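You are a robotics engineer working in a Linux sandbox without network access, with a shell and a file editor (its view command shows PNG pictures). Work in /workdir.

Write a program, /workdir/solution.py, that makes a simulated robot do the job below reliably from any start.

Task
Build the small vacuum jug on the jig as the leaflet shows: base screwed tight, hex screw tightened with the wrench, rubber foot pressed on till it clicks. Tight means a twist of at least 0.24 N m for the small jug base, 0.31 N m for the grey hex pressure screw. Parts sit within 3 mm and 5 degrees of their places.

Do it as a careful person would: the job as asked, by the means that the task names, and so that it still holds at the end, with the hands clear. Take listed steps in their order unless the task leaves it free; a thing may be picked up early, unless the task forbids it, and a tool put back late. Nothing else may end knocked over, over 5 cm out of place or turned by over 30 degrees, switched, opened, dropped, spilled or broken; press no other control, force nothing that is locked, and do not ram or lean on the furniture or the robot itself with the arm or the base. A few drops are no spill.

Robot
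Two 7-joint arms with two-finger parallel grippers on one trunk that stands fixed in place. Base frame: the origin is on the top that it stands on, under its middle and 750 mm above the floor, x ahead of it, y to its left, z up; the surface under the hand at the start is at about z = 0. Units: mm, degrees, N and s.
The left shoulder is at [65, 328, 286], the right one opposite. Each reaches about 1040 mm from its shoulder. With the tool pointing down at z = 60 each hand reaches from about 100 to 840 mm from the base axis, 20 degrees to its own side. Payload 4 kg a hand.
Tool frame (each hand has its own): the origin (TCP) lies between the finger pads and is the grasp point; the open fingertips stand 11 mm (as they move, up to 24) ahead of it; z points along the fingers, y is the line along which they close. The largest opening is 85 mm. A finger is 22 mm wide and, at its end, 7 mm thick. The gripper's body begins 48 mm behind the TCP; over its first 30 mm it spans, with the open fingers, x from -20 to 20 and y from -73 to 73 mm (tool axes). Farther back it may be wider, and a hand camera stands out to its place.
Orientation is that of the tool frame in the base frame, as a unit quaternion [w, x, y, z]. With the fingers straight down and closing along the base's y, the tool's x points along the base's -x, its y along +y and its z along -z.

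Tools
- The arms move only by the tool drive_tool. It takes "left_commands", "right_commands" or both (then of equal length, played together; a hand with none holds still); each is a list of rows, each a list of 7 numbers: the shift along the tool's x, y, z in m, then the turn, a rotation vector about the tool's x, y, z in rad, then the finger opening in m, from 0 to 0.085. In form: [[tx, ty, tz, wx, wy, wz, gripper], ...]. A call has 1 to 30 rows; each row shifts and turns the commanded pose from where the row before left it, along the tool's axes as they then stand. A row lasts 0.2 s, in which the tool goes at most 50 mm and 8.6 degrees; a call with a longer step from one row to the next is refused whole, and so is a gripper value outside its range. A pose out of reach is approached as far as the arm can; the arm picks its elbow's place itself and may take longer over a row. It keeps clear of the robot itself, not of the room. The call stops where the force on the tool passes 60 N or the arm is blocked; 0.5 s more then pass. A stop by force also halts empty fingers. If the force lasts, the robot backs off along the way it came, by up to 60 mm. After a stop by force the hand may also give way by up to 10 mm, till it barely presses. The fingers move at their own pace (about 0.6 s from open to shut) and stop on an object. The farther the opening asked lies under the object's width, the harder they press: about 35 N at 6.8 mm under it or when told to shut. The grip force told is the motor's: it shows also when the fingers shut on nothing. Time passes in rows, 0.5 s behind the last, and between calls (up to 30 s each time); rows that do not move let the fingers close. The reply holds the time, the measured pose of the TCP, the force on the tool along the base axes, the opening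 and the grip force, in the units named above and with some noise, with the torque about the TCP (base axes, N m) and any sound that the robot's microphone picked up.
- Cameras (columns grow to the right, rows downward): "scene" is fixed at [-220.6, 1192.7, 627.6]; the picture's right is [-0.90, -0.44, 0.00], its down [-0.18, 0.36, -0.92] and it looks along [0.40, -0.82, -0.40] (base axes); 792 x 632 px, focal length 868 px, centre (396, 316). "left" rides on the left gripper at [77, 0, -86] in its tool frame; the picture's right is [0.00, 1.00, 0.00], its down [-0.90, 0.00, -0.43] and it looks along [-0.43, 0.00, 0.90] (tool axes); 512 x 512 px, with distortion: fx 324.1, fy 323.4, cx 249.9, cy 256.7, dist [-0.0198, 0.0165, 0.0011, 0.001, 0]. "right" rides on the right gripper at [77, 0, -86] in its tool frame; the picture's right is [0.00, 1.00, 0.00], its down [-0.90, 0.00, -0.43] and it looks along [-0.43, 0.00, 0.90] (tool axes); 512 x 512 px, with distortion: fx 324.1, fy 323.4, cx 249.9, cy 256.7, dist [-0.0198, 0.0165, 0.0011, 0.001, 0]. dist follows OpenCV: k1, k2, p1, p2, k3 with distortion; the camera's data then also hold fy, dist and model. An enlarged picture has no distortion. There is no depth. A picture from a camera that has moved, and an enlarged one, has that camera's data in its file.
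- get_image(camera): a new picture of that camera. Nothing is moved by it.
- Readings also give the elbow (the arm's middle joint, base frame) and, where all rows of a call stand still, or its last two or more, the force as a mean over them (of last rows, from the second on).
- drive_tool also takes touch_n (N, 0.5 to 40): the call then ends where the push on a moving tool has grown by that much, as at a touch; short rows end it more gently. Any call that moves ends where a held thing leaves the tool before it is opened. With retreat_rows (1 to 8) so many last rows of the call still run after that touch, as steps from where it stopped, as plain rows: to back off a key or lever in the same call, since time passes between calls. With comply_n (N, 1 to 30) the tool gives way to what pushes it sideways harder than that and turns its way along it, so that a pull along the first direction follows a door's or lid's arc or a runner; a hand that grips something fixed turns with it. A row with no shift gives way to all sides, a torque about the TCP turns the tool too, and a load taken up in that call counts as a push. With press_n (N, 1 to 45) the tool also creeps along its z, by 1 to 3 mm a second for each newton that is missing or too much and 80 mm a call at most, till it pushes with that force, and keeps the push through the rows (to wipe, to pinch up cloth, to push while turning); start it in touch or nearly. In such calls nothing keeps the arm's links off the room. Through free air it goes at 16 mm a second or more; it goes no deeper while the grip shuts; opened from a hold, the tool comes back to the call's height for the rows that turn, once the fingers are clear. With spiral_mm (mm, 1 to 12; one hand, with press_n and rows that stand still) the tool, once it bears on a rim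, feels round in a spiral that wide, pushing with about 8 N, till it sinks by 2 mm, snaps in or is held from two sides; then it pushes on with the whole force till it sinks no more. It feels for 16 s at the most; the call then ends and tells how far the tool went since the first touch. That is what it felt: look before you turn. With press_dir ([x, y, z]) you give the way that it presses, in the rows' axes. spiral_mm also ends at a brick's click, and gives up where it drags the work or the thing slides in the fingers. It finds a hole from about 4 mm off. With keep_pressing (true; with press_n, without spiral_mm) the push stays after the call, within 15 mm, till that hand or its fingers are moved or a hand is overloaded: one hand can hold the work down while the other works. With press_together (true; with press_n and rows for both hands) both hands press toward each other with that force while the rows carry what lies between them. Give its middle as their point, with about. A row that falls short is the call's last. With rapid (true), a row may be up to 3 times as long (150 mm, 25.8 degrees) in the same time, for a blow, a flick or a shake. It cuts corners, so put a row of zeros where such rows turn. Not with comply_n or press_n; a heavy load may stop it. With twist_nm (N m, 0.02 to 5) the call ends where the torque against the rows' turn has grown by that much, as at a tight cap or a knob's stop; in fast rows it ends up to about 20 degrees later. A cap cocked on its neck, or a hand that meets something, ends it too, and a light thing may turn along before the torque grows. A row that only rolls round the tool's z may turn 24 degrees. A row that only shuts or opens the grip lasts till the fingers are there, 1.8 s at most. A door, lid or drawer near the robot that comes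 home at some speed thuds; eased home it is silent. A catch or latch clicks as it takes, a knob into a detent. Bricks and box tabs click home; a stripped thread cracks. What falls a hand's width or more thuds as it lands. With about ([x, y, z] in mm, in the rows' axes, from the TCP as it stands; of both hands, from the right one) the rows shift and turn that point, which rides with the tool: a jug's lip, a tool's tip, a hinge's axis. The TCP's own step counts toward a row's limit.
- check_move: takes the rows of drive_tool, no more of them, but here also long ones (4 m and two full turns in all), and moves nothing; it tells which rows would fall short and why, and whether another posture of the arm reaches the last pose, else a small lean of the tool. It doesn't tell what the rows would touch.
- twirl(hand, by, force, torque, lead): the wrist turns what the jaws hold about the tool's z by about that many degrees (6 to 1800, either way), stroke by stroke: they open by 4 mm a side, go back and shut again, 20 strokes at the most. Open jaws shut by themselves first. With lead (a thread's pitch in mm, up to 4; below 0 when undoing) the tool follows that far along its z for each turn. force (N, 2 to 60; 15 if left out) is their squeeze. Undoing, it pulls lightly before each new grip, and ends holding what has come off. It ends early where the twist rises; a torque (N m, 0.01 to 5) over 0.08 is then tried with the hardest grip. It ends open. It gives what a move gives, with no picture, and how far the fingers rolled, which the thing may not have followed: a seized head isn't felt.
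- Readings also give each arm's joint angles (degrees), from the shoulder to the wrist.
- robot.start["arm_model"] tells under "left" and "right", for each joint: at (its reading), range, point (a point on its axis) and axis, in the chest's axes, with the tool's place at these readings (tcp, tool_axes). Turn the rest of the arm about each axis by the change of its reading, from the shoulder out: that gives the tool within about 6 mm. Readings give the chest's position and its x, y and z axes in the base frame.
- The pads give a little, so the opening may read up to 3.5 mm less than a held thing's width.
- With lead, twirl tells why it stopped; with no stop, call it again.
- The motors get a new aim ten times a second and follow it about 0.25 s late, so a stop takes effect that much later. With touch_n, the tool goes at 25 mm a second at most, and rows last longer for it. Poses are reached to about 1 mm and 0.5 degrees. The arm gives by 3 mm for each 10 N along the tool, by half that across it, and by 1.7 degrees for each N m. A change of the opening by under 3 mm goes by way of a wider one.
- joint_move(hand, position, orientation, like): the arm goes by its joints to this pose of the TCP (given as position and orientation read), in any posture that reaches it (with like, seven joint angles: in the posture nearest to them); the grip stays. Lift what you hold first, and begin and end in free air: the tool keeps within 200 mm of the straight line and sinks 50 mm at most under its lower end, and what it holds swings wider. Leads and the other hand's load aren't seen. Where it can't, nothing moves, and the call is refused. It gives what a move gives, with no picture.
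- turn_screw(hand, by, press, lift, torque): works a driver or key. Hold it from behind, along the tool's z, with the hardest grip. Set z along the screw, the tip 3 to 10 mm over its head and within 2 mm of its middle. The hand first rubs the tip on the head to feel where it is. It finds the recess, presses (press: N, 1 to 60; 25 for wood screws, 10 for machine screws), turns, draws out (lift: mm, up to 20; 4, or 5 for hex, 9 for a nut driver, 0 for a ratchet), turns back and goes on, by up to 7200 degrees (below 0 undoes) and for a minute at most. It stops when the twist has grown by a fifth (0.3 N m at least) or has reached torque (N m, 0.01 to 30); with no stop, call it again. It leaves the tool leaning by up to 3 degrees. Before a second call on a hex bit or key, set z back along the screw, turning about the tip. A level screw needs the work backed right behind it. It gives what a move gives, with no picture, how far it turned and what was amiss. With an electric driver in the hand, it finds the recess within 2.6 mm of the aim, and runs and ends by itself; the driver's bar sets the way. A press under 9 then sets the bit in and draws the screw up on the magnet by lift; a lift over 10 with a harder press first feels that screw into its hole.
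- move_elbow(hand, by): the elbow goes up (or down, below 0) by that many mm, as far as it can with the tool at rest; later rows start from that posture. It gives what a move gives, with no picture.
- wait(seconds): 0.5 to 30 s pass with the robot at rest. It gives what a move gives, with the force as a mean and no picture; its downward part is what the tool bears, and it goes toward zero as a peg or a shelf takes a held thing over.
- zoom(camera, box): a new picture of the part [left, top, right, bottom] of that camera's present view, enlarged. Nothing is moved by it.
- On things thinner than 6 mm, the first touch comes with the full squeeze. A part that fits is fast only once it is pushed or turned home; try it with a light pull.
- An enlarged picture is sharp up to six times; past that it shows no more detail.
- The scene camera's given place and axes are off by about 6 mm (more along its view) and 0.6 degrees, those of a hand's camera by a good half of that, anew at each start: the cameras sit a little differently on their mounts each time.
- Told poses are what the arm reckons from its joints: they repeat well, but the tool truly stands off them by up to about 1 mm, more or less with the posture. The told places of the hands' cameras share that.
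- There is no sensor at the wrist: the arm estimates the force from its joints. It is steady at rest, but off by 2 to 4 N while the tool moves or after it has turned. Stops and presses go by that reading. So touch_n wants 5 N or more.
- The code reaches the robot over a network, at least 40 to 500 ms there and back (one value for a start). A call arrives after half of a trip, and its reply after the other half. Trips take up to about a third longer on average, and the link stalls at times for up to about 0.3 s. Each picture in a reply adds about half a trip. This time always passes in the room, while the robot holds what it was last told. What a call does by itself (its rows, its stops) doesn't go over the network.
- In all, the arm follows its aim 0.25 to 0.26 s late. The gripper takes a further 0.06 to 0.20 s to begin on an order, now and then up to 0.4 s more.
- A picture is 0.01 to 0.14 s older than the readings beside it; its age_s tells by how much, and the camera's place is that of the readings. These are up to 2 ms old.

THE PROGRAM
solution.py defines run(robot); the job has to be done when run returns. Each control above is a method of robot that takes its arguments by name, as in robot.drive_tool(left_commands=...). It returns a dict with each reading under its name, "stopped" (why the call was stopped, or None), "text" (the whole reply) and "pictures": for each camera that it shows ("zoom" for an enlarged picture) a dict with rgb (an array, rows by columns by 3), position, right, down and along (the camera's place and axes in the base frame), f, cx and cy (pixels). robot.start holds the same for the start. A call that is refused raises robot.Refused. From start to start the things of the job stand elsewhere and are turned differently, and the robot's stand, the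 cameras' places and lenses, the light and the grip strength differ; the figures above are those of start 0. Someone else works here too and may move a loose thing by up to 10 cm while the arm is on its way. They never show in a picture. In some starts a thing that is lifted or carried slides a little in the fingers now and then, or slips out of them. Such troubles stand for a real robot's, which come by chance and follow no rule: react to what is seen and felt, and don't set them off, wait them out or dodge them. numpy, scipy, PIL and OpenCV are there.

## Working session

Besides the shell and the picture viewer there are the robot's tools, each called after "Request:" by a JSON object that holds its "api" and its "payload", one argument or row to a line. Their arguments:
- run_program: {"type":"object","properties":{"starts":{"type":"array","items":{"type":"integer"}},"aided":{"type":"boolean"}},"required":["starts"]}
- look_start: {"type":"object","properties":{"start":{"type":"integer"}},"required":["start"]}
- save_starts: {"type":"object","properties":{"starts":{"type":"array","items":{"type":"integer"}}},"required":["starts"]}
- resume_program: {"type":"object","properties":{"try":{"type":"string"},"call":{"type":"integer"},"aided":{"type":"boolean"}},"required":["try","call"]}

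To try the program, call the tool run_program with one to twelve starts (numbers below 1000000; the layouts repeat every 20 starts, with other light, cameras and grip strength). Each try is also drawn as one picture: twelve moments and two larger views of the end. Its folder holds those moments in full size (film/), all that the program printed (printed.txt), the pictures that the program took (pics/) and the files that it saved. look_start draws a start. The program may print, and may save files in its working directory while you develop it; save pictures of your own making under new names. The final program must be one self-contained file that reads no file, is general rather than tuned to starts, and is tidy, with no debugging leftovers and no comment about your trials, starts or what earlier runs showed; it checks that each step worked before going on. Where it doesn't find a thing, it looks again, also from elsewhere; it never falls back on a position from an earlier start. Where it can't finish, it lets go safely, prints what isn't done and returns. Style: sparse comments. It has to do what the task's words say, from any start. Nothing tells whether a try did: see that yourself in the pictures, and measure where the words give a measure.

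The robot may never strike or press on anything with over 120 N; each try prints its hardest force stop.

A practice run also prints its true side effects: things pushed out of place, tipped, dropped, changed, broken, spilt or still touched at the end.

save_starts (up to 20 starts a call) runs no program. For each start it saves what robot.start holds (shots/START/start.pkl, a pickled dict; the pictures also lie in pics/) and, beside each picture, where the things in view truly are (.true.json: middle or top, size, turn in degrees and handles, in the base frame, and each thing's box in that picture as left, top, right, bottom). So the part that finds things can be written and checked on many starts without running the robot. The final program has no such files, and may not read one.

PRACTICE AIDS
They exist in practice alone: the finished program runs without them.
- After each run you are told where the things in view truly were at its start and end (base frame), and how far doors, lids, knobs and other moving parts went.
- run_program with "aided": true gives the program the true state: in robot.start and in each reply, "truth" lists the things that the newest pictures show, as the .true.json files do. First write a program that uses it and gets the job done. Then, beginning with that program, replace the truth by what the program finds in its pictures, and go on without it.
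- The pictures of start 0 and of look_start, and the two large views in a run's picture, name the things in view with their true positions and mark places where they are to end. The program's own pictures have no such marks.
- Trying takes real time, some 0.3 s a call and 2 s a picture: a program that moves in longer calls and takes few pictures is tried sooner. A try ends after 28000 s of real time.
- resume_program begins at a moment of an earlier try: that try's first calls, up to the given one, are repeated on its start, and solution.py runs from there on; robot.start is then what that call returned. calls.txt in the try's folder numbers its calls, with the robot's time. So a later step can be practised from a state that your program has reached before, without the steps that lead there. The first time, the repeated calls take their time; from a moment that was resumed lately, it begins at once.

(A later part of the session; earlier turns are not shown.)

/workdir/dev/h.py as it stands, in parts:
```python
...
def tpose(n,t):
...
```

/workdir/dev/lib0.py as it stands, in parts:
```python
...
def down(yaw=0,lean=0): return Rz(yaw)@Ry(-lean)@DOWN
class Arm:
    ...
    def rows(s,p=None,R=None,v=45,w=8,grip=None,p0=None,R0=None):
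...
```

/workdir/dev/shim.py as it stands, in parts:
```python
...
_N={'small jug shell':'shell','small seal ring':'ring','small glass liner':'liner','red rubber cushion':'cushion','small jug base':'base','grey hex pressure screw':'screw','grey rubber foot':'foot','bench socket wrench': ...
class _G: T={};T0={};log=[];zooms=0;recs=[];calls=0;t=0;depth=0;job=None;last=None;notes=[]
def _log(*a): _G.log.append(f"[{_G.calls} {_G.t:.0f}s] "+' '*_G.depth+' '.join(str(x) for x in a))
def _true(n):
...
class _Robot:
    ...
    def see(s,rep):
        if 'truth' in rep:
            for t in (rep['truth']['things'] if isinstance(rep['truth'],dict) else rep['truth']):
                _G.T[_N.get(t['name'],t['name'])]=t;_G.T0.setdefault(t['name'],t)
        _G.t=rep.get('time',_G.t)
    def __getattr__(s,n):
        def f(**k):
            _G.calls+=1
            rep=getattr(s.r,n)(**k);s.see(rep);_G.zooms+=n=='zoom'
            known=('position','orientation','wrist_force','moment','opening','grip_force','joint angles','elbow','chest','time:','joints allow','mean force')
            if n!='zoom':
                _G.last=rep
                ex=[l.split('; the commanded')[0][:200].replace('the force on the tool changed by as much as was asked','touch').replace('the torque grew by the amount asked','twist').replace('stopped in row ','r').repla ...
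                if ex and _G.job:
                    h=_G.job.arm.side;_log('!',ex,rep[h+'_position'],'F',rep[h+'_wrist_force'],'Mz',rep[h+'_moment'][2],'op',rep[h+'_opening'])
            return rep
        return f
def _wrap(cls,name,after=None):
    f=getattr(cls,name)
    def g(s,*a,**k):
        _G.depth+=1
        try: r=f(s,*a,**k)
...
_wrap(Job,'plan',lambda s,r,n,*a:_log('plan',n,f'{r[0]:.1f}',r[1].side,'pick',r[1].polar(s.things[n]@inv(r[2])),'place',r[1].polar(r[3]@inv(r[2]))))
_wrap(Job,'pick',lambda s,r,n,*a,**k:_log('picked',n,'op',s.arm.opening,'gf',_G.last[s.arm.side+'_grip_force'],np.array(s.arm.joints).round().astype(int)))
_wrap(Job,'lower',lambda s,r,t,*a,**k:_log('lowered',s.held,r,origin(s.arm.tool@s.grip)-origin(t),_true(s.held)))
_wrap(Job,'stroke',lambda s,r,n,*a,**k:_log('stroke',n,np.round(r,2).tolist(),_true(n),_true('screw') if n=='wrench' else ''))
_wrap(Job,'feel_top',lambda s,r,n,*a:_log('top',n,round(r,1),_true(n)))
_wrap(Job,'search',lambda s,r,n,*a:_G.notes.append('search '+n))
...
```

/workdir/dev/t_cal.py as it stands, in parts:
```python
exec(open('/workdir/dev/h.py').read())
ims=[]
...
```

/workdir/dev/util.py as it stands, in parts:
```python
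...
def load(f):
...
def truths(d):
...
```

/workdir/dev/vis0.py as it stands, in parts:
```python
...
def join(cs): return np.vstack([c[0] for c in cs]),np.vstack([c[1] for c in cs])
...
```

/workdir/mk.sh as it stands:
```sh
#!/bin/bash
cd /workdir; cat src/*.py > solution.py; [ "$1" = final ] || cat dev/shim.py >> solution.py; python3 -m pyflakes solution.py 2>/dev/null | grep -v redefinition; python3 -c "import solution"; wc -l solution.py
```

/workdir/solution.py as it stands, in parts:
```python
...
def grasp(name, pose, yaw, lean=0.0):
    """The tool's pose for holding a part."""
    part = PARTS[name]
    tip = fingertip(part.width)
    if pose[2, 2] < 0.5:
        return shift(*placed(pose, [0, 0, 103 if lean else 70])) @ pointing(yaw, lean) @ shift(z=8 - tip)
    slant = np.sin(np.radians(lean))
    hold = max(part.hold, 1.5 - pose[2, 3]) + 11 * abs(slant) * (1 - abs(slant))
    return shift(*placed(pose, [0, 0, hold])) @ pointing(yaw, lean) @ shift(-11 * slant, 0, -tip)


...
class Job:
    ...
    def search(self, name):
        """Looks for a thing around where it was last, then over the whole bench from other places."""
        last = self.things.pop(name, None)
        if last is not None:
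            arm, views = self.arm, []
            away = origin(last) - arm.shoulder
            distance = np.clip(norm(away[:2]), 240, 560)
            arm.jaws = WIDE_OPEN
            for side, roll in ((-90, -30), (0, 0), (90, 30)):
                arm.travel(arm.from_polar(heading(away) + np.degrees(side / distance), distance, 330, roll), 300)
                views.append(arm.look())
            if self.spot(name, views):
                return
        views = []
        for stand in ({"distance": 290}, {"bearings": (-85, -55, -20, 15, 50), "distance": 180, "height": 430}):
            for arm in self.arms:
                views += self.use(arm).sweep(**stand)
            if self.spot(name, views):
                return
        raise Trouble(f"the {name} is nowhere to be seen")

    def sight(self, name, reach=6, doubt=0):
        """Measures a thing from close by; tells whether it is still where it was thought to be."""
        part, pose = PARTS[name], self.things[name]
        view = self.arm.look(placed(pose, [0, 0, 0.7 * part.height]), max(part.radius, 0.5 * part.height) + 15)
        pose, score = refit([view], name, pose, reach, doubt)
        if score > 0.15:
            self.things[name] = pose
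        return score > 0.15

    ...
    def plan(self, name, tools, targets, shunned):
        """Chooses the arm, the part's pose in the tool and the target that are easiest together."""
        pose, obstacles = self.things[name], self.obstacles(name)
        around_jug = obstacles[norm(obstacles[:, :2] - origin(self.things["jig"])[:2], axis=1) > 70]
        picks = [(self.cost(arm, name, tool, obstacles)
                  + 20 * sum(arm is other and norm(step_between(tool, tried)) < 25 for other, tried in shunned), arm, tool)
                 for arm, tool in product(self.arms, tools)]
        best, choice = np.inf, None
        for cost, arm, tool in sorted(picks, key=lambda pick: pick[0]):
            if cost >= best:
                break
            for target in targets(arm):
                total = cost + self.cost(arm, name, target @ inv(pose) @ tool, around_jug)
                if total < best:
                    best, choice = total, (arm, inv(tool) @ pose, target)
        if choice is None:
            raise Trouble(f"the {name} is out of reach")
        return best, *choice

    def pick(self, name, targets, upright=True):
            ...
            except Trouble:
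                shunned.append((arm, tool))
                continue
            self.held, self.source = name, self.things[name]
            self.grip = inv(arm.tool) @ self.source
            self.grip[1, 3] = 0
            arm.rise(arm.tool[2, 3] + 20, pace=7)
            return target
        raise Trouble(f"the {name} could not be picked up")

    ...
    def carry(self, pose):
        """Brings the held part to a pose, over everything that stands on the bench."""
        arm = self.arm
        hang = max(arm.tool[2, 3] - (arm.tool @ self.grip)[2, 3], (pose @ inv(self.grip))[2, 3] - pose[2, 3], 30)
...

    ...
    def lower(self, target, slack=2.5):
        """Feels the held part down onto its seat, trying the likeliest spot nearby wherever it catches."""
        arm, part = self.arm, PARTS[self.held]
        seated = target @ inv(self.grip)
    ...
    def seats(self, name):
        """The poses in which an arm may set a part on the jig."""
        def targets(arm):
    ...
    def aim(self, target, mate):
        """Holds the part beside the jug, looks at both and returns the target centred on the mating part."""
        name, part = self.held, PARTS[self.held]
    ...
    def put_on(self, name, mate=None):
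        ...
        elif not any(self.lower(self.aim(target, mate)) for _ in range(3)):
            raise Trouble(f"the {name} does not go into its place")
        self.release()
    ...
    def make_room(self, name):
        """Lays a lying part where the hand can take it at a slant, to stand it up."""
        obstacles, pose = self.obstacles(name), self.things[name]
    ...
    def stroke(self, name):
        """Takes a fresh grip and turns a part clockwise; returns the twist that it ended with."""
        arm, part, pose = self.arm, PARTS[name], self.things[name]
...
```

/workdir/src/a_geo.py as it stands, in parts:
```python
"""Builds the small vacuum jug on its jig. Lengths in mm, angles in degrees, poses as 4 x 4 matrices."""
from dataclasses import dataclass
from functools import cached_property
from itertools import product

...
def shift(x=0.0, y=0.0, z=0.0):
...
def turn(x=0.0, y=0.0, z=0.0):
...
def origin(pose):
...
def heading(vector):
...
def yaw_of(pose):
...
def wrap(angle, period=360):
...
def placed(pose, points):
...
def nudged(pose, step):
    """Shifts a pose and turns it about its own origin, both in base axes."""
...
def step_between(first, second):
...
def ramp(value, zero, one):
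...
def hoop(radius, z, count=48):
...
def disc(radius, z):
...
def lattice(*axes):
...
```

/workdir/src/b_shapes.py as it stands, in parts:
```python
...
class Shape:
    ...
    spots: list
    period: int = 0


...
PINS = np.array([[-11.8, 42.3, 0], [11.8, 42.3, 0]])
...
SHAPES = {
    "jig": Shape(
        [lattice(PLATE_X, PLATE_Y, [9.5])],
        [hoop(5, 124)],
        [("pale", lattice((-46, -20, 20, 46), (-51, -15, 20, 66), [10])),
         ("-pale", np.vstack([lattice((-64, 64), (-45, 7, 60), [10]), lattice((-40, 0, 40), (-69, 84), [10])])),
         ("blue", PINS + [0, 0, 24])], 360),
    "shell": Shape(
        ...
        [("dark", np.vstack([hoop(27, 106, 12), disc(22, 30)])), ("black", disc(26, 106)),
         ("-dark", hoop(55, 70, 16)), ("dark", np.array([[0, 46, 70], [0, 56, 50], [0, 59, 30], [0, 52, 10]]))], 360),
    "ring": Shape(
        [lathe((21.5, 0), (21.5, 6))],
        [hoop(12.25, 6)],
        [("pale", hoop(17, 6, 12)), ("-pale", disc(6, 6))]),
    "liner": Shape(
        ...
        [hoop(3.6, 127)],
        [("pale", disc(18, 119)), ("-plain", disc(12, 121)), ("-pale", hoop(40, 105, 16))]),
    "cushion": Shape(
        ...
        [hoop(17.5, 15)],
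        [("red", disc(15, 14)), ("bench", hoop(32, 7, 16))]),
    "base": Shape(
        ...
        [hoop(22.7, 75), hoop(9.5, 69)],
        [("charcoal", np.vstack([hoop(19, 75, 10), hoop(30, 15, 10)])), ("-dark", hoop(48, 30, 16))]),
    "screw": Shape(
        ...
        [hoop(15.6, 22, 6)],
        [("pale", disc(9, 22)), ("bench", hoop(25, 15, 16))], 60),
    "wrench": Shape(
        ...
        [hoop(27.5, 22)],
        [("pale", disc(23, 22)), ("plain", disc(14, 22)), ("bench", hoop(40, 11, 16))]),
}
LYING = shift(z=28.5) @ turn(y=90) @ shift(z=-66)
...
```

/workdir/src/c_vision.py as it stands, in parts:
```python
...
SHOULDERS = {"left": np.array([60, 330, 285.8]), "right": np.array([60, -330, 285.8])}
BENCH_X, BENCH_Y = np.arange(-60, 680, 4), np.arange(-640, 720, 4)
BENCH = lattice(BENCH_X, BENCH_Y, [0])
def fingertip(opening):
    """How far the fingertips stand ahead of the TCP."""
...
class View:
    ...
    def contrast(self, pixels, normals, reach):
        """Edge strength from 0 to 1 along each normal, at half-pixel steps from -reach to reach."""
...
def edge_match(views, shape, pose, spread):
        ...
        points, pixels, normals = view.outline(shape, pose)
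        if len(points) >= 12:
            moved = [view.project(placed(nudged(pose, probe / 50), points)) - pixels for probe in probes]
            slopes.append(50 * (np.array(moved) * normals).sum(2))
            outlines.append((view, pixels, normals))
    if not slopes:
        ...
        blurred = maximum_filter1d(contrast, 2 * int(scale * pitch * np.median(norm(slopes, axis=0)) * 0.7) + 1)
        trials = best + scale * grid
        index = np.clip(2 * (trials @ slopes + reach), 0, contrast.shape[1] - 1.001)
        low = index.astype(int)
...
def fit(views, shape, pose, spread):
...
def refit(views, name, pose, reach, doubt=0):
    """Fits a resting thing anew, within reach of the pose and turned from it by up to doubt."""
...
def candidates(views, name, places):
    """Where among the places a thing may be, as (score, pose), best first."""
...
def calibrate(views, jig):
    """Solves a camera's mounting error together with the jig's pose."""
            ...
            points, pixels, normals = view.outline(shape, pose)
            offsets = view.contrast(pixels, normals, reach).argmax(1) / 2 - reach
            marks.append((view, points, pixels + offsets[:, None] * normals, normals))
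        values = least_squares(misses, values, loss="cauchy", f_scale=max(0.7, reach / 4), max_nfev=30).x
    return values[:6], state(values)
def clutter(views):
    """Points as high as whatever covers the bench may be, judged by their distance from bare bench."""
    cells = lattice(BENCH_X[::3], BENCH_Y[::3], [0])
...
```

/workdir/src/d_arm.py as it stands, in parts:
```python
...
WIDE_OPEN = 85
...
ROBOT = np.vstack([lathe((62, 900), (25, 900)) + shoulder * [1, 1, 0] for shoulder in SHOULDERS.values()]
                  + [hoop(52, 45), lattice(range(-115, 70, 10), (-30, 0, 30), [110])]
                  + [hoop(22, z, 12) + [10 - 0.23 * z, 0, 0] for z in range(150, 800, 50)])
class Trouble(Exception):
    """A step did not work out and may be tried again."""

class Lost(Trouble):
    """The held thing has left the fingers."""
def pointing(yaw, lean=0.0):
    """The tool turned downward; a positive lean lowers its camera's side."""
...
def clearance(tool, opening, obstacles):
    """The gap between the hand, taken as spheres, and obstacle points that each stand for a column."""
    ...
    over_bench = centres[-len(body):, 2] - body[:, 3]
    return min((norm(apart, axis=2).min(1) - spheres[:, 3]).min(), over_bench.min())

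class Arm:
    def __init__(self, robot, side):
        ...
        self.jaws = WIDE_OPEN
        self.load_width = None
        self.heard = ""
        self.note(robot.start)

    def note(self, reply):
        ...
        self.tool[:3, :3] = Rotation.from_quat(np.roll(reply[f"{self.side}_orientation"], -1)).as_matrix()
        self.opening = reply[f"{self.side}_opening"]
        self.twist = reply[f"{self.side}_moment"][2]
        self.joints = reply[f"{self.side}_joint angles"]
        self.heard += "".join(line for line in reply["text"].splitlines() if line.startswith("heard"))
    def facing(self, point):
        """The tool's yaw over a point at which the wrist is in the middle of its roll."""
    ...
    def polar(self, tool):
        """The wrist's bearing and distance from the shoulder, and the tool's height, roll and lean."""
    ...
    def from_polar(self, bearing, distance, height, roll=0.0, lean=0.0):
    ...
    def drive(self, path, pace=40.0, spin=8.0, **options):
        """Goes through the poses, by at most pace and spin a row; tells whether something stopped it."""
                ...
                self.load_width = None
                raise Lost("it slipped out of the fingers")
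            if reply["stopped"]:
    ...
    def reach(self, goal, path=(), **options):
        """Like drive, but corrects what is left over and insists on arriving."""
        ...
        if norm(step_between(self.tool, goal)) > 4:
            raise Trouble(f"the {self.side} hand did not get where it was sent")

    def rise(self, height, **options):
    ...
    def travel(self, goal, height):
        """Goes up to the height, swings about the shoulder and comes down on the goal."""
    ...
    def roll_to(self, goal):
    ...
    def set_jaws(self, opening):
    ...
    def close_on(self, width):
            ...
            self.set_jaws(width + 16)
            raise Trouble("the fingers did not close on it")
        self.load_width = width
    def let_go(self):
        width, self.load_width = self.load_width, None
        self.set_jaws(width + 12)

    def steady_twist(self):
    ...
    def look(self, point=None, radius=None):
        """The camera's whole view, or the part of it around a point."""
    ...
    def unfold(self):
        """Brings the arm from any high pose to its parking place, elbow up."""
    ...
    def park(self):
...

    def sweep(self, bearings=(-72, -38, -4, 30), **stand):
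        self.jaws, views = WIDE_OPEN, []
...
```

```bash
cd /workdir && cp -r src src_v1 && python3 - <<'E'
import re
def sub(f,a,b,n=1):
    s=open(f).read(); assert s.count(a)>=1,(f,a); open(f,'w').write(s.replace(a,b) if n==0 else s.replace(a,b,n))
V='src/c_vision.py'
sub(V,"        trials = best + scale * grid\n","        trials = np.clip(best + scale * grid, -1, 1)\n")
sub(V,"""            offsets = view.contrast(pixels, normals, reach).argmax(1) / 2 - reach
            marks.append((view, points, pixels + offsets[:, None] * normals, normals))
""","""            if len(points) >= 12:
                offsets = view.contrast(pixels, normals, reach).argmax(1) / 2 - reach
                marks.append((view, points, pixels + offsets[:, None] * normals, normals))
""")
S='src/b_shapes.py'
sub(S,"    period: int = 0\n","    least: float  # score that a sighting needs\n    period: int = 0\n")
sub(S,'("blue", PINS + [0, 0, 24])], 360)','("blue", PINS + [0, 0, 24])], 0.05, 360)')
sub(S,'[0, 52, 10]]))], 360)','[0, 52, 10]]))],\n        0.05, 360)')
sub(S,'("-pale", disc(6, 6))])','("-pale", disc(6, 6))], 0.1)')
sub(S,'("-pale", hoop(40, 105, 16))])','("-pale", hoop(40, 105, 16))], 0.06)')
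sub(S,'("bench", hoop(32, 7, 16))])','("bench", hoop(32, 7, 16))], 0.08)')
sub(S,'("-dark", hoop(48, 30, 16))])','("-dark", hoop(48, 30, 16))], 0.08)')
sub(S,'("bench", hoop(25, 15, 16))], 60)','("bench", hoop(25, 15, 16))], 0.15, 60)')
sub(S,'        180),','        0.1, 180),')
sub(S,'("bench", hoop(40, 11, 16))])','("bench", hoop(40, 11, 16))], 0.1)')
E
cat > src/e_job.py <<'E'
# The job

@dataclass
class Part:
    width: float  # between the pads
    hold: float  # height of the fingertips over its bottom
    height: float
    radius: float
    entry: float  # height of its bottom where it meets the jug
    seat: float  # height of its bottom once it is set down
    slack: float  # if it stops more than this over its seat, it has caught on something
    mate: str = None  # the part that it is centred on
    feel: float = None  # opening at which the fingertips rest on its top
    pitch: float = 0.0
    thread: float = 0.0  # how far it sinks when screwed home
    tight: float = 0.0  # N m


PARTS = {
    "shell": Part(71.5, 79, 106, 64, 124, 10, 5),
    "ring": Part(42.9, -3, 6, 22, 127, 120.5, 2),
    "liner": Part(56.5, 90, 132, 29, 124, 29, 5),
    "cushion": Part(42.9, 2, 15, 22, 161, 152, 3, feel=8),
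    "base": Part(51.5, 55, 75, 36, 167, 112, 2.2, "shell", feel=42, pitch=3, thread=6, tight=0.24),
    "screw": Part(27.3, 12.5, 22, 16, 181, 171, 2.2, "base", feel=6, pitch=2, thread=4.4),
    "wrench": Part(36.2, 32, 72, 100, 192, 175.5, 5, "screw", tight=0.31),
    "foot": Part(58, 2, 22, 29, 189, 174, 3, "base", feel=20),
}
PECKS = lattice(*[np.linspace(-3, 3, 25)] * 2)


def grasp(name, pose, yaw, lean=0.0):
    """The tool's pose for holding a part."""
    part = PARTS[name]
    tip = fingertip(part.width)
    if pose[2, 2] < 0.5:
        return shift(*placed(pose, [0, 0, 103 if lean else 70])) @ pointing(yaw, lean) @ shift(z=8 - tip)
    slant = np.sin(np.radians(lean))
    hold = max(part.hold, 1.5 - pose[2, 3]) + 11 * abs(slant) * (1 - abs(slant))
    return shift(*placed(pose, [0, 0, hold])) @ pointing(yaw, lean) @ shift(-11 * slant, 0, -tip)


def grasps(name, pose, upright=True):
    if pose[2, 2] < 0.5:
        choices = [(0, -45), (0, -38)] if upright else [(0, 0), (180, 0)]
    else:
        turns = {"shell": [a + b for a in (-90, 90) for b in range(-40, 41, 10)], "screw": range(0, 360, 60),
                 "wrench": (0, 180)}.get(name, range(0, 360, 15))
        choices = product(turns, (0, 10, 20, -10, -20) if name == "wrench" else (0, 10, 20, 28, 35, -15))
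    return [grasp(name, pose, yaw_of(pose) + yaw, lean) for yaw, lean in choices]


class Job:
    def __init__(self, robot):
        self.setbacks = (Trouble, robot.Refused)
        self.arms = [Arm(robot, side) for side in SHOULDERS]
        self.arm = self.arms[0]
        self.things, self.homes, self.mistakes = {}, {}, []
        self.clutter = np.zeros((0, 3))
        self.skyline = 135
        self.held = self.grip = None

    def use(self, arm):
        if arm is not self.arm:
            self.arm.park()
        self.arm = arm
        return arm

    # Finding things

    def survey(self):
        self.things.clear()
        for arm in self.arms:
            arm.unfold()
        sweeps = [self.use(arm).sweep() for arm in self.arms]
        views = sum(sweeps, [])
        if not self.spot("jig", views):
            self.search("jig")
        for arm, sweep in zip(self.arms[::-1], sweeps[::-1]):
            self.measure_jig(self.use(arm), sweep)
        self.clutter = clutter(views)
        for name in ("cushion", "base", "shell", "foot", "screw", "ring", "wrench", "liner"):
            self.spot(name, views)
        for name in set(self.things) - {"ring"}:
            body = cv2.convexHull(self.body(name)[:, :2].astype(np.float32))
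            self.clutter = self.clutter[[cv2.pointPolygonTest(body, (x, y), True) < -12 for x, y, _ in self.clutter]]

    def measure_jig(self, arm, sweep):
        post, views = origin(self.things["jig"]), list(sweep)
        for roll, height, back in ((-110, 300, 30), (-35, 215, 45), (35, 300, 10), (110, 215, 45)):
            arm.travel(shift(*post[:2], height) @ pointing(arm.facing(post) + roll) @ shift(-back), 215)
            views.append(arm.look(post + [0, 0, 30], 105))
        arm.mount, arm.jig = calibrate(views, self.things["jig"])
        self.things["jig"] = arm.jig

    def spot(self, name, views):
        """Finds a thing in the views, anywhere that nothing else is known to stand."""
        free = np.ones((len(BENCH_X), len(BENCH_Y)), np.uint8)
        taken = [self.body(other) for other in self.things if other != name]
        taken += [point + lattice((-7, 7), (-7, 7), [0]) for point in self.clutter if point[2] > 80]
        for points in taken:
            cells = (points[:, 1::-1] - [BENCH_Y[0], BENCH_X[0]]) / 4
            cv2.fillConvexPoly(free, cv2.convexHull(cells.round().astype(np.int32)), 0)
        best = SHAPES[name].least
        for score, pose in candidates(views, name, BENCH[free.ravel() > 0]):
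            score *= 0.7 ** sum(other == name and norm(place - origin(pose)) < 25 for other, place in self.mistakes)
            if score > best:
                best, self.things[name] = score, pose
        return name in self.things

    def search(self, name):
        """Looks for a thing around where it was last, then over the whole bench from other places."""
        last = self.things.pop(name, None)
        if last is not None:
            arm, views = self.arm, []
            away = origin(last) - arm.shoulder
            distance = np.clip(norm(away[:2]), 240, 560)
            arm.jaws = WIDE_OPEN
            for side, roll in ((-90, -30), (0, 0), (90, 30)):
                arm.travel(arm.from_polar(heading(away) + np.degrees(side / distance), distance, 330, roll), 300)
                views.append(arm.look())
            if self.spot(name, views):
                return
        views = []
        for stand in ({"distance": 290}, {"bearings": (-85, -55, -20, 15, 50), "distance": 180, "height": 430}):
            for arm in self.arms:
                views += self.use(arm).sweep(**stand)
            if self.spot(name, views):
                return
        raise Trouble(f"the {name} is nowhere to be seen")

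    def sight(self, name, reach=6, doubt=0):
        """Measures a thing from close by; tells whether it is still where it was thought to be."""
        part, pose = PARTS[name], self.things[name]
        view = self.arm.look(placed(pose, [0, 0, 0.7 * part.height]), max(part.radius, 0.5 * part.height) + 15)
        pose, score = refit([view], name, pose, reach, doubt)
        if score > 0.15:
            self.things[name] = pose
        return score > 0.15

    def body(self, name):
        return placed(self.things[name], np.vstack(SHAPES[name].solids + SHAPES[name].rims))

    def obstacles(self, name):
        points = np.vstack([ROBOT, self.clutter] + [self.body(other) for other in self.things if other != name])
        points = points[np.argsort(-points[:, 2])]
        return points[np.unique((points[:, :2] / 4).round(), axis=0, return_index=True)[1]]

    # Picking up and carrying

    def cost(self, arm, name, pose, tool, obstacles):
        """How awkward and how tight it is to hold a part at a pose. What a raised part rests on is no obstacle."""
        part = PARTS[name]
        aloft = shift(z=self.skyline + part.hold + 45 - tool[2, 3]) @ tool
        strain = (arm.strain(tool) + arm.strain(aloft)) / 2
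        if strain == np.inf:
            return strain
        apart = norm(obstacles[:, :2] - origin(pose)[:2], axis=1)
        near = obstacles[(apart < 400) & (apart > (60 if pose[2, 3] * pose[2, 2] > 5 else 0))]
        return strain + (max(14 - clearance(tool, min(part.width + 14, WIDE_OPEN), near), 0) / 3) ** 2

    def plan(self, name, tools, targets, shunned):
        """Chooses the arm, the part's pose in the tool and the target that are easiest together."""
        pose, obstacles = self.things[name], self.obstacles(name)
        picks = []
        for arm, tool in product(self.arms, tools):
            failures = sum(arm is other and norm(step_between(tool, tried)) < 25 for other, tried in shunned)
            picks.append((self.cost(arm, name, pose, tool, obstacles) + 20 * failures, arm, tool))
        best, choice = np.inf, None
        for cost, arm, tool in sorted(picks, key=lambda pick: pick[0]):
            if cost >= best:
                break
            for target in targets(arm):
                total = cost + self.cost(arm, name, target, target @ inv(pose) @ tool, obstacles)
                if total < best:
                    best, choice = total, (arm, inv(tool) @ pose, target)
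        if choice is None:
            raise Trouble(f"the {name} is out of reach")
        return best, *choice

    def pick(self, name, targets, upright=True):
        """Takes a part from wherever it has got to; returns the target chosen for it."""
        part, shunned = PARTS[name], []
        for _ in range(6):
            if name not in self.things:
                self.search(name)
            expected = self.things[name]
            _, arm, self.grip, target = self.plan(name, grasps(name, expected, upright), targets, shunned)
            tool = expected @ inv(self.grip)
            self.use(arm).jaws = WIDE_OPEN
            try:
                arm.travel(shift(z=part.height - part.hold + 45) @ tool, self.skyline + 55)
                if not self.sight(name):
                    self.mistakes.append((name, origin(expected)))
                    self.search(name)
                elif norm(step_between(expected, self.things[name])) < 5:
                    self.take(name)
                    return target
            except Blocked:
                shunned.append((arm, tool))
        raise Trouble(f"the {name} could not be picked up")

    def take(self, name):
        arm, part, pose = self.arm, PARTS[name], self.things[name]
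        tool = pose @ inv(self.grip)
        arm.jaws = min(part.width + 14, WIDE_OPEN)
        arm.reach(tool, [shift(z=part.height - part.hold + 8) @ tool], pace=5, touch_n=7)
        arm.close_on(part.width)
        self.held, self.grip = name, inv(arm.tool) @ pose
        self.grip[1, 3] = 0
        if not self.over_jig(pose):
            self.homes[name] = pose
        arm.rise(arm.tool[2, 3] + 25, pace=7)

    def check_grip(self):
        """Measures how the part sits in the fingers, since it may have slid down."""
        arm, part, shape = self.arm, PARTS[self.held], SHAPES[self.held]
        pose, spin = arm.tool @ self.grip, 3 if shape.period else 0
        view = arm.look(placed(pose, [0, 0, 0.6 * part.height]), part.radius + 20)
        slid, _ = fit([view], shape, shift(z=-8) @ pose, [0, 1, 11, 0, 0, spin])
        pose, _ = fit([view], shape, slid if slid[2, 3] < pose[2, 3] - 2.5 else pose, [1.5, 1.5, 0, 0, 0, spin])
        self.grip = inv(arm.tool) @ pose

    def carry(self, pose):
        """Brings the held part to a pose, over everything that stands on the bench."""
        arm = self.arm
        hang = max(arm.tool[2, 3] - (arm.tool @ self.grip)[2, 3], (pose @ inv(self.grip))[2, 3] - pose[2, 3], 30)
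        arm.travel(pose @ inv(self.grip), self.skyline + 25 + hang)

    def release(self):
        arm, part = self.arm, PARTS[self.held]
        self.things[self.held], self.held = arm.tool @ self.grip, None
        arm.let_go()
        arm.rise(arm.tool[2, 3] + part.height - part.hold + 20, pace=15)

    def set_down(self, pose):
        name = self.held
        self.carry(shift(z=35) @ pose)
        for _ in range(2):
            self.arm.drive([shift(z=-3) @ pose @ inv(self.grip)], pace=2.5, touch_n=5)
        self.release()
        self.things[name] = pose

    def make_room(self, name):
        """Lays a lying part where the hand can take it at a slant, to stand it up."""
        obstacles, pose = self.obstacles(name), self.things[name]

        def cost(spot):
            return min(self.cost(arm, name, spot, tool, obstacles) for arm, tool in product(self.arms, grasps(name, spot)))

        if cost(pose) > 15:
            spots = [shift(*point) @ turn(z=yaw) @ LYING for point in lattice(range(150, 560, 40), range(-500, 600, 40))
                     if norm(obstacles[:, :2] - point, axis=1).min() > 85 for yaw in range(0, 360, 30)]
            spots = sorted(spots, key=cost)[:12]
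            self.set_down(self.pick(name, lambda arm: spots, upright=False))

    # Work on the jig

    def over_jig(self, pose):
        return norm((origin(pose) - origin(self.things["jig"]))[:2]) < 20

    def seats(self, name, arm):
        """The poses in which an arm may set a part on the jig."""
        period = {"shell": 360, "wrench": 60}.get(name, 20)
        yaw = yaw_of(self.things["screw"] if name == "wrench" else arm.jig)
        return [shift(*origin(arm.jig)[:2], PARTS[name].seat) @ turn(z=yaw + k) for k in range(0, 360, period)]

    def aim(self, target):
        """Holds the part beside the jug, looks at both and returns the target centred on the mating part."""
        name, part = self.held, PARTS[self.held]
        aside = [0, 0, 0] if part.mate is None else [35, 50, 0] if name == "wrench" else [part.radius + 25, 0, 0]
        aside = placed(turn(z=yaw_of(target @ inv(self.grip))), aside)
        self.carry(shift(*aside[:2], part.entry - part.seat + 30) @ target)
        self.check_grip()
        if part.mate is None or not self.sight(part.mate, 3):
            return target
        spin = wrap(yaw_of(self.things["screw"]) - yaw_of(target), 60) if name == "wrench" else 0
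        return nudged(target, [*(origin(self.things[part.mate]) - origin(target))[:2], 0, 0, 0, spin])

    def lower(self, target):
        """Feels the held part down onto its seat, trying the likeliest spot nearby wherever it catches."""
        arm, part = self.arm, PARTS[self.held]
        seated = target @ inv(self.grip)
        gap = (arm.tool @ self.grip)[2, 3] - part.seat - 5
        odds = np.exp(-0.4 * norm(PECKS, axis=1) ** 2)
        arm.reach(shift(z=gap + 5) @ seated, pace=15)
        for _ in range(10):
            goal = shift(*PECKS[odds.argmax()]) @ seated
            arm.drive([shift(z=gap + 3) @ goal], pace=5)
            if not (gap > 25 and arm.drive([shift(z=20) @ goal], pace=4, touch_n=6)):
                arm.drive([shift(z=0 if self.held == "ring" else -4) @ goal], pace=1.5, touch_n=5)
            *touched, gap = origin(arm.tool @ self.grip) - origin(target)
            if gap < part.slack:
                return True
            odds *= 0.05 + 0.95 * ramp(norm(PECKS - touched, axis=1), 0.4, 1.1)
            arm.drive([shift(z=5) @ arm.tool], pace=5)
        return False

    def hangs_on_post(self, name):
        post = origin(self.arm.jig)
        view = self.arm.look(post + [0, 0, 90], 45)
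        return max(refit([view], name, shift(*post[:2], z), 2)[1] for z in range(55, 126, 5)) > 0.21

    def seen_in_place(self, name):
        """Looks down on the jug, from several sides if need be."""
        arm, part, post = self.arm, PARTS[name], origin(self.arm.jig)
        self.things[name] = shift(*post[:2], part.seat) @ turn(z=yaw_of(self.things[name]))
        height = max(self.skyline, part.seat + part.height) + 50
        arm.jaws = WIDE_OPEN
        for roll in (np.clip(arm.polar(arm.tool)[3], -100, 100), 60, -60):
            arm.travel(shift(*post[:2], height) @ pointing(arm.facing(post) + roll) @ shift(-55), height)
            if not self.hangs_on_post(name) if name == "ring" else self.sight(name, 3, 30 if SHAPES[name].period else 0):
                return True
        return False

    def feel_height(self, name):
        """Rests the fingertips on a part on the jig and returns the height of its bottom."""
        arm, part, pose = self.arm, PARTS[name], self.things[name]
        rest = part.height + fingertip(part.feel)
        top = placed(pose, [0, 0, rest])
        tool = shift(*top) @ pointing(arm.facing(top) + np.clip(arm.polar(arm.tool)[3], -100, 100))
        arm.travel(shift(z=20) @ tool, top[2] + 20)
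        arm.set_jaws(part.feel)
        for _ in range(2):
            if arm.tool[2, 3] > top[2] + 1.5:
                arm.drive([shift(z=-8) @ tool], pace=1.5, touch_n=5)
        pose[2, 3] = arm.tool[2, 3] - rest
        return pose[2, 3]

    def put_on(self, name):
        part = PARTS[name]
        if name not in self.things:
            self.search(name)
        if self.things[name][2, 2] < 0.5:
            self.make_room(name)
        target = self.pick(name, partial(self.seats, name))
        try:
            if not any(self.lower(self.aim(target)) for _ in range(2)):
                raise Trouble(f"the {name} does not go into its place")
            self.release()
        except Lost:
            if not self.over_jig(self.arm.tool @ self.grip):
                raise
            self.release()
        if not self.seen_in_place(name):
            raise Trouble(f"the {name} is not to be seen in its place")
        if part.feel and abs(self.feel_height(name) - part.seat) > part.slack:
            raise Trouble(f"the {name} does not sit at its height")
        if name != "wrench":
            self.skyline = max(self.skyline, part.seat + part.height)

    def stroke(self, name):
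        """Takes a fresh grip and turns a part clockwise; returns the twist that it ended with."""
        arm, part, pose = self.arm, PARTS[name], self.things[name]
        period, yaw = SHAPES[name].period, arm.facing(origin(pose)) + 120
        spare = (yaw - yaw_of(pose)) % period if period else 0
        tool = grasp(name, pose, yaw - spare)
        above = shift(z=part.height - part.hold + 12) @ tool
        arm.rise(above[2, 3], pace=20)
        arm.jaws = part.width + 14
        arm.roll_to(tool)
        arm.reach(tool, [above], pace=5, touch_n=7)
        arm.close_on(part.width)
        idle, lean_in = arm.twist, 1.2 if part.pitch else 0
        angles = np.linspace(0, 240 - spare, int((240 - spare) / 7) + 2)[1:]
        if arm.drive([nudged(tool, [0, 0, -lean_in - part.pitch * angle / 360, 0, 0, -angle]) for angle in angles],
                     twist_nm=0.5):
            # The arm slackens after a stop, so the twist is built up again in small steps.
            for _ in range(8):
                if arm.twist - idle < part.tight + 0.3:
                    arm.drive([arm.tool @ turn(z=2)])
        turned = wrap(yaw_of(tool) - yaw_of(arm.tool) - 120) + 120
        self.things[name] = nudged(pose, [0, 0, -part.pitch * turned / 360, 0, 0, -turned])
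        self.things[name][2, 3] = max(self.things[name][2, 3], part.seat - part.thread)
        loaded = arm.steady_twist()
        arm.let_go()
        twist = loaded - arm.steady_twist()
        arm.rise(above[2, 3] + 20, pace=20)
        if period and not self.sight(name, 2, period // 2):
            raise Trouble(f"the {name} is out of sight")
        return twist

    def tighten(self, name):
        if not any(self.stroke(name) > PARTS[name].tight + 0.1 for _ in range(9)):
            raise Trouble(f"turning the {name} meets too little resistance")

    def check_home(self, name):
        part = PARTS[name]
        self.things[name][2, 3] = part.seat - part.thread
        if self.feel_height(name) > part.seat - part.thread + 2:
            raise Trouble(f"the {name} is tight before it is home")

    # The leaflet's steps

    def screw_base(self):
        self.tighten("base")
        self.check_home("base")

    def return_wrench(self):
        home = self.homes["wrench"]
        self.set_down(self.pick("wrench", lambda arm: [home @ turn(z=180), home]))
        if not self.sight("wrench"):
            raise Trouble("the wrench does not stand in its place")

    def press_foot(self):
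        arm = self.arm
        for force in (15, 25, 35):
            if "snap" not in arm.heard:
                self.feel_height("foot")
                arm.drive([arm.tool] * 8, press_n=force)
        arm.rise(arm.tool[2, 3] + 20, pace=10)
        if "snap" not in arm.heard:
            raise Trouble("the foot does not click")

    def steps(self):
        return [("finding the jig", self.survey),
                ("shell on the jig", partial(self.put_on, "shell")),
                ("seal ring in the shell", partial(self.put_on, "ring")),
                ("liner in the shell", partial(self.put_on, "liner")),
                ("cushion on the liner", partial(self.put_on, "cushion")),
                ("base on the shell", partial(self.put_on, "base")),
                ("base screwed tight", self.screw_base),
                ("screw in the base", partial(self.put_on, "screw")),
                ("screw started", partial(self.stroke, "screw")),
                ("wrench on the screw", partial(self.put_on, "wrench")),
                ("screw tightened", partial(self.tighten, "wrench")),
                ("wrench put back", self.return_wrench),
                ("screw checked", partial(self.check_home, "screw")),
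                ("foot on the base", partial(self.put_on, "foot")),
                ("foot pressed home", self.press_foot)]

    def free_hand(self):
        """Puts a held part back, or finds out where a lost one went."""
        name = self.held
        if name and self.arm.load_width:
            with suppress(Lost):
                self.set_down(self.homes[name])
        if self.held:
            self.release()
            self.search(name)

    def insist(self, step):
        for _ in range(3):
            try:
                return step()
            except self.setbacks as setback:
                print(f"Trying again: {setback}.")
                self.free_hand()
        return step()

    def build(self):
        steps = self.steps()
        try:
            while steps:
                self.insist(steps[0][1])
                steps.pop(0)
            print("The jug is built.")
        except self.setbacks as setback:
            print(f"Stopped: {setback}. Not done: {', '.join(label for label, _ in steps)}.")
        with suppress(*self.setbacks):
            self.free_hand()
        with suppress(*self.setbacks):
            self.arm.park()


def run(robot):
    Job(robot).build()
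E
python3 - <<'E'
def sub(f,a,b,n=1):
    s=open(f).read(); assert s.count(a)>=1,(f,a); open(f,'w').write(s.replace(a,b) if n==0 else s.replace(a,b,n))
import os;os.chdir('/workdir')
G='src/a_geo.py'
sub(G,"from dataclasses import dataclass\nfrom functools import cached_property\n","from contextlib import suppress\nfrom dataclasses import dataclass\nfrom functools import cached_property, partial\n")
A='src/d_arm.py'
sub(A,'class Lost(Trouble):','class Blocked(Trouble):\n    """The hand or its fingers did not get where they were sent."""\n\n\nclass Lost(Trouble):')
sub(A,'raise Trouble(f"the {self.side} hand did not','raise Blocked(f"the {self.side} hand did not')
sub(A,'raise Trouble("the fingers did not close on it")','raise Blocked("the fingers did not close on the part")')
sub(A,'raise Lost("it slipped out of the fingers")','raise Lost("a part slipped out of the fingers")')
sub(A,"""        width, self.load_width = self.load_width, None
        self.set_jaws(width + 12)
""","""        self.load_width = None
        self.set_jaws(self.jaws + 22)
""")
sub(A,"(norm(apart, axis=2).min(1) - spheres","(norm(apart, axis=2).min(1, initial=1e3) - spheres")
H='dev/shim.py'
sub(H,"""        _G.t=rep.get('time',_G.t)
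""","""        _G.t=rep.get('time',_G.t)
        j=_G.job
        if 'truth' in rep and j:
            for t in (rep['truth']['things'] if isinstance(rep['truth'],dict) else rep['truth']):
                n=_N.get(t['name'],t['name']);c=np.array(t['centre'],float)
                if n==j.held:
                    if j.arm.side+'_position' in rep:
                        T=shift(*rep[j.arm.side+'_position']);T[:3,:3]=Rotation.from_quat(np.roll(rep[j.arm.side+'_orientation'],-1)).as_matrix()
                        rel=np.r_[placed(inv(T),c),t['tilt']]
                        if n in _G.rel and norm((rel-_G.rel[n])[:3])>2.4:_log('SLIDE',n,rel-_G.rel[n],'tool',origin(T));_G.notes.append(f'slide {n} {(rel-_G.rel[n]).round().astype(int)}');_G.rel[n]=rel
                        _G.rel.setdefault(n,rel)
                    _G.pos.pop(n,None)
                else:
                    _G.rel.pop(n,None)
                    if n in _G.pos and norm(c-_G.pos[n])>4 and c[2]<75 and not j.arm.load_width:_log('MOVED',n,c-_G.pos[n],_true(n),'tool',origin(j.arm.tool));_G.notes.append(f'moved {n} {norm(c-_G.pos[n]):.0f}')
                    _G.pos[n]=c
""")
sub(H,"class _G: T={};","class _G: rel={};pos={};T={};")
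sub(H,"_wrap(Job,'feel_top'","_wrap(Job,'feel_height'")
E
./mk.sh
```

```text
1156 solution.py
```

Request:
{"api": "run_program", "payload": {
  "starts": [20,21,25,37],
  "aided": true
}}

```text
start 20: the program ran to its end; ended at 76 s after 31 calls; force stops 0; side effects: none; picture: runs/020_start20/film.png
truly, at the start (base frame, mm): small jug shell middle [295.0, 240.0, 53.0], turned 17.0 degrees; small seal ring middle [385.0, 486.0, 37.0], turned -90.0 degrees; small glass liner middle [378.0, 275.0, 29.0], turned -174.0 degrees; red rubber cushion middle [485.0, 370.0, 7.0], turned 145.0 degrees; small jug base middle [294.0, -4.0, 38.0], turned -98.0 degrees; grey hex pressure screw middle [272.0, -89.0, 11.0], turned 160.0 degrees; grey rubber foot middle [397.0, -298.0, 11.0], turned -42.0 degrees; bench socket wrench middle [448.0, -107.0, 36.0], turned -91.0 degrees; leaflet middle [593.0, 79.0, 133.0], turned -89.0 degrees
truly, at the end (base frame, mm): small jug shell middle [295.0, 240.0, 53.0], turned 17.0 degrees; small seal ring middle [385.0, 486.0, 37.0], turned -90.0 degrees; small glass liner middle [378.0, 275.0, 29.0], turned -174.0 degrees; red rubber cushion middle [485.0, 370.0, 7.0], turned 145.0 degrees; small jug base middle [294.0, -4.0, 38.0], turned -98.0 degrees; grey hex pressure screw middle [272.0, -89.0, 11.0], turned 160.0 degrees; grey rubber foot middle [397.0, -298.0, 11.0], turned -42.0 degrees; leaflet middle [593.0, 79.0, 133.0], turned -89.0 degrees; bench socket wrench middle [448.0, -107.0, 36.0], turned -91.0 degrees
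ne 1110, in g
    try: r=f(s,*a,**k)
           ~^^^^^^^^^^
  File "solution.py", line 685, in measure_jig
    arm.mount, arm.jig = calibrate(views, self.things["jig"])
                         ~~~~~~~~~^^^^^^^^^^^^^^^^^^^^^^^^^^^
  File "solution.py", line 352, in calibrate
    plate = Shape(SHAPES["jig"].solids, [], [])
TypeError: Shape.__init__() missing 1 required positional argument: 'least'

cpu 5 []

start 21: the program ran to its end; ended at 75 s after 30 calls; force stops 0; side effects: none; picture: runs/020_start21/film.png
truly, at the start (base frame, mm): small jug shell middle [379.0, 82.0, 53.0], turned 41.0 degrees; small seal ring middle [385.0, 286.0, 37.0], turned -90.0 degrees; small glass liner middle [498.0, 293.0, 66.0], turned 16.0 degrees; red rubber cushion middle [291.0, 266.0, 7.0], turned 124.0 degrees; small jug base middle [181.0, -60.0, 38.0], turned 53.0 degrees; grey hex pressure screw middle [299.0, -450.0, 11.0], turned 169.0 degrees; grey rubber foot middle [170.0, -334.0, 11.0], turned 17.0 degrees; bench socket wrench middle [401.0, -274.0, 36.0], turned -119.0 degrees; leaflet middle [609.0, -134.0, 133.0], turned -87.0 degrees; box of cushions middle [655.0, 410.0, 30.0], turned -85.0 degrees
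truly, at the end (base frame, mm): small jug shell middle [379.0, 82.0, 53.0], turned 41.0 degrees; small seal ring middle [385.0, 286.0, 37.0], turned -90.0 degrees; small glass liner middle [498.0, 293.0, 66.0], turned 16.0 degrees; red rubber cushion middle [291.0, 266.0, 7.0], turned 124.0 degrees; small jug base middle [181.0, -60.0, 38.0], turned 53.0 degrees; grey hex pressure screw middle [299.0, -450.0, 11.0], turned 169.0 degrees; grey rubber foot middle [170.0, -334.0, 11.0], turned 17.0 degrees; bench socket wrench middle [401.0, -274.0, 36.0], turned -119.0 degrees; leaflet middle [609.0, -134.0, 133.0], turned -87.0 degrees
ne 1110, in g
    try: r=f(s,*a,**k)
           ~^^^^^^^^^^
  File "solution.py", line 685, in measure_jig
    arm.mount, arm.jig = calibrate(views, self.things["jig"])
                         ~~~~~~~~~^^^^^^^^^^^^^^^^^^^^^^^^^^^
  File "solution.py", line 352, in calibrate
    plate = Shape(SHAPES["jig"].solids, [], [])
TypeError: Shape.__init__() missing 1 required positional argument: 'least'

cpu 5 []

start 25: the program ran to its end; ended at 69 s after 30 calls; force stops 0; side effects: none; picture: runs/020_start25/film.png
truly, at the start (base frame, mm): small jug shell middle [152.0, 97.0, 53.0], turned 150.0 degrees; small seal ring middle [385.0, 286.0, 37.0], turned -90.0 degrees; small glass liner middle [358.0, 112.0, 66.0], turned 72.0 degrees; red rubber cushion middle [217.0, 1.0, 7.0], turned 174.0 degrees; small jug base middle [201.0, -240.0, 38.0], turned 109.0 degrees; grey hex pressure screw middle [198.0, -445.0, 11.0], turned -151.0 degrees; grey rubber foot middle [199.0, -86.0, 11.0], turned -27.0 degrees; leaflet middle [566.0, -76.0, 133.0], turned -85.0 degrees; bench socket wrench middle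 [334.0, -274.0, 36.0], turned -98.0 degrees
truly, at the end (base frame, mm): small jug shell middle [152.0, 97.0, 53.0], turned 150.0 degrees; small seal ring middle [385.0, 286.0, 37.0], turned -90.0 degrees; small glass liner middle [358.0, 112.0, 66.0], turned 72.0 degrees; red rubber cushion middle [217.0, 1.0, 7.0], turned 174.0 degrees; small jug base middle [201.0, -240.0, 38.0], turned 109.0 degrees; grey hex pressure screw middle [198.0, -445.0, 11.0], turned -151.0 degrees; grey rubber foot middle [199.0, -86.0, 11.0], turned -27.0 degrees; leaflet middle [566.0, -76.0, 133.0], turned -85.0 degrees; bench socket wrench middle [334.0, -274.0, 36.0], turned -98.0 degrees
ne 1110, in g
    try: r=f(s,*a,**k)
           ~^^^^^^^^^^
  File "solution.py", line 685, in measure_jig
    arm.mount, arm.jig = calibrate(views, self.things["jig"])
                         ~~~~~~~~~^^^^^^^^^^^^^^^^^^^^^^^^^^^
  File "solution.py", line 352, in calibrate
    plate = Shape(SHAPES["jig"].solids, [], [])
TypeError: Shape.__init__() missing 1 required positional argument: 'least'

cpu 6 []

start 37: the program ran to its end; ended at 70 s after 31 calls; force stops 0; side effects: none; picture: runs/020_start37/film.png
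truly, at the start (base frame, mm): small jug shell middle [81.0, 208.0, 53.0], turned -115.0 degrees; small seal ring middle [335.0, 536.0, 37.0], turned -90.0 degrees; small glass liner middle [297.0, 352.0, 66.0], turned -177.0 degrees; red rubber cushion middle [199.0, 418.0, 7.0], turned 48.0 degrees; small jug base middle [84.0, -163.0, 38.0], turned 14.0 degrees; grey hex pressure screw middle [98.0, 41.0, 11.0], turned 88.0 degrees; grey rubber foot middle [336.0, -216.0, 11.0], turned -43.0 degrees; leaflet middle [558.0, 238.0, 133.0], turned -90.0 degrees; bench socket wrench middle [406.0, 6.0, 36.0], turned -92.0 degrees
truly, at the end (base frame, mm): small jug shell middle [81.0, 208.0, 53.0], turned -115.0 degrees; small seal ring middle [335.0, 536.0, 37.0], turned -90.0 degrees; small glass liner middle [297.0, 352.0, 66.0], turned -177.0 degrees; red rubber cushion middle [199.0, 418.0, 7.0], turned 48.0 degrees; small jug base middle [84.0, -163.0, 38.0], turned 14.0 degrees; grey hex pressure screw middle [98.0, 41.0, 11.0], turned 88.0 degrees; grey rubber foot middle [336.0, -216.0, 11.0], turned -43.0 degrees; bench socket wrench middle [406.0, 6.0, 36.0], turned -92.0 degrees; leaflet middle [558.0, 238.0, 133.0], turned -90.0 degrees
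ne 1110, in g
    try: r=f(s,*a,**k)
           ~^^^^^^^^^^
  File "solution.py", line 685, in measure_jig
    arm.mount, arm.jig = calibrate(views, self.things["jig"])
                         ~~~~~~~~~^^^^^^^^^^^^^^^^^^^^^^^^^^^
  File "solution.py", line 352, in calibrate
    plate = Shape(SHAPES["jig"].solids, [], [])
TypeError: Shape.__init__() missing 1 required positional argument: 'least'

cpu 5 []
```

```bash
cd /workdir && sed -i 's/    least: float  # score that a sighting needs/    least: float = 0.0  # score that a sighting needs/' src/b_shapes.py && cat > dev/mock.py <<'E'
# kinematic smoke test: python3 dev/mock.py RUN_DIR [fault probability]
exec(open('/workdir/dev/h.py').read())
import random
d=sys.argv[1];P=float(sys.argv[2]) if len(sys.argv)>2 else 0;random.seed(int(sys.argv[3]) if len(sys.argv)>3 else 0)
T=truths(d);S=pickle.load(open('/workdir/shots/0/start.pkl','rb'));VS=survey(d);print('cal',calibrate(VS[:4],tpose('jig',T['jig']))[0]);VS=survey(d)
class R:
    class Refused(Exception):pass
    start=S;n=0
    def __init__(s):
        s.T={};s.op={'left':85,'right':85};s.tw=0
        for h in s.op:s.T[h]=shift(*S[h+'_position'])@pointing(0)@turn(z=0);s.T[h][:3,:3]=Rotation.from_quat(np.roll(S[h+'_orientation'],-1)).as_matrix()
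    def rep(s,stop=None,text=''):
        s.n+=1;r={'stopped':stop,'text':text}
        for h in s.op:r.update({h+'_position':origin(s.T[h]).tolist(),h+'_orientation':np.roll(Rotation.from_matrix(s.T[h][:3,:3]).as_quat(),1),h+'_opening':s.op[h],h+'_moment':[0,0,s.tw],h+'_joint angles':[0]*7,h+'_wrist_force':[0,0,0],h+'_grip_force':30})
        return r
    def wait(s,seconds):return s.rep()
    def joint_move(s,hand,position,orientation,like):
        s.T[hand]=shift(*position);s.T[hand][:3,:3]=Rotation.from_quat(np.roll(orientation,-1)).as_matrix();return s.rep()
    def drive_tool(s,touch_n=None,twist_nm=None,press_n=None,**k):
        (key,rows),=k.items();h=key.split('_')[0];assert 0<len(rows)<=30
        import inspect;st=[f.function for f in inspect.stack(0)[1:4]]
        for r in rows:
            assert norm(r[:3])<=.05 and (norm(r[3:6])<=np.radians(8.6) or norm(r[:5])<1e-6 and abs(r[5])<np.radians(24)) and 0<=r[6]<=.085,r
            s.T[h]=s.T[h]@shift(*np.array(r[:3])*1000)@turn(*np.degrees(r[3:6]))
            if 'close_on' in st:s.op[h]=r[6]*1000+(10 if random.random()>P else 0)
            elif not (job.arm.side==h and job.arm.load_width):s.op[h]=r[6]*1000;s.tw=0
            if job.held and random.random()<P/100:s.op[h]-=10;print('  inject loss',job.held);return s.rep('left')
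            if touch_n and 'lower' in st and (s.T[h]@job.grip)[2,3]<PARTS[job.held].seat:return s.rep('touch')
            if touch_n and 'feel_height' in st and r is rows[-6]:return s.rep('touch')
        if twist_nm and random.random()<.5:s.tw=.7;return s.rep('twist')
        return s.rep(text='heard: snap' if press_n else '')
Arm.look=lambda s,*a:VS[0]
def candidates(v,n,p):return [(.5,tpose(n,T[n]))] if random.random()>P else []
def calibrate(v,j):return np.zeros(6),j
def refit(v,n,p,*a):return p,(.1 if n=='ring' and p[2,3]>50 or random.random()<P else .3)
def fit(v,s,p,sp):return (job.arm.tool@job.grip),.3
_cl=clutter(VS)
def clutter(v):return _cl
r=R();job=Job(r);t=time.time();job.build();print(r.n,'calls',round(time.time()-t),'s')
E
python3 dev/mock.py runs/017_start20 && python3 dev/mock.py runs/017_start17 0.15 1 && ./mk.sh
```

```text
cal [ 1.26  3.5  -4.02 -0.07 -0.03 -0.1 ]
The jug is built.
253 calls 4 s
cal [ 0.31 -1.59  2.87 -0.06  0.15  0.02]
Trying again: the wrench is out of sight.
  inject loss foot
Trying again: a part slipped out of the fingers.
The jug is built.
358 calls 6 s
1156 solution.py
```

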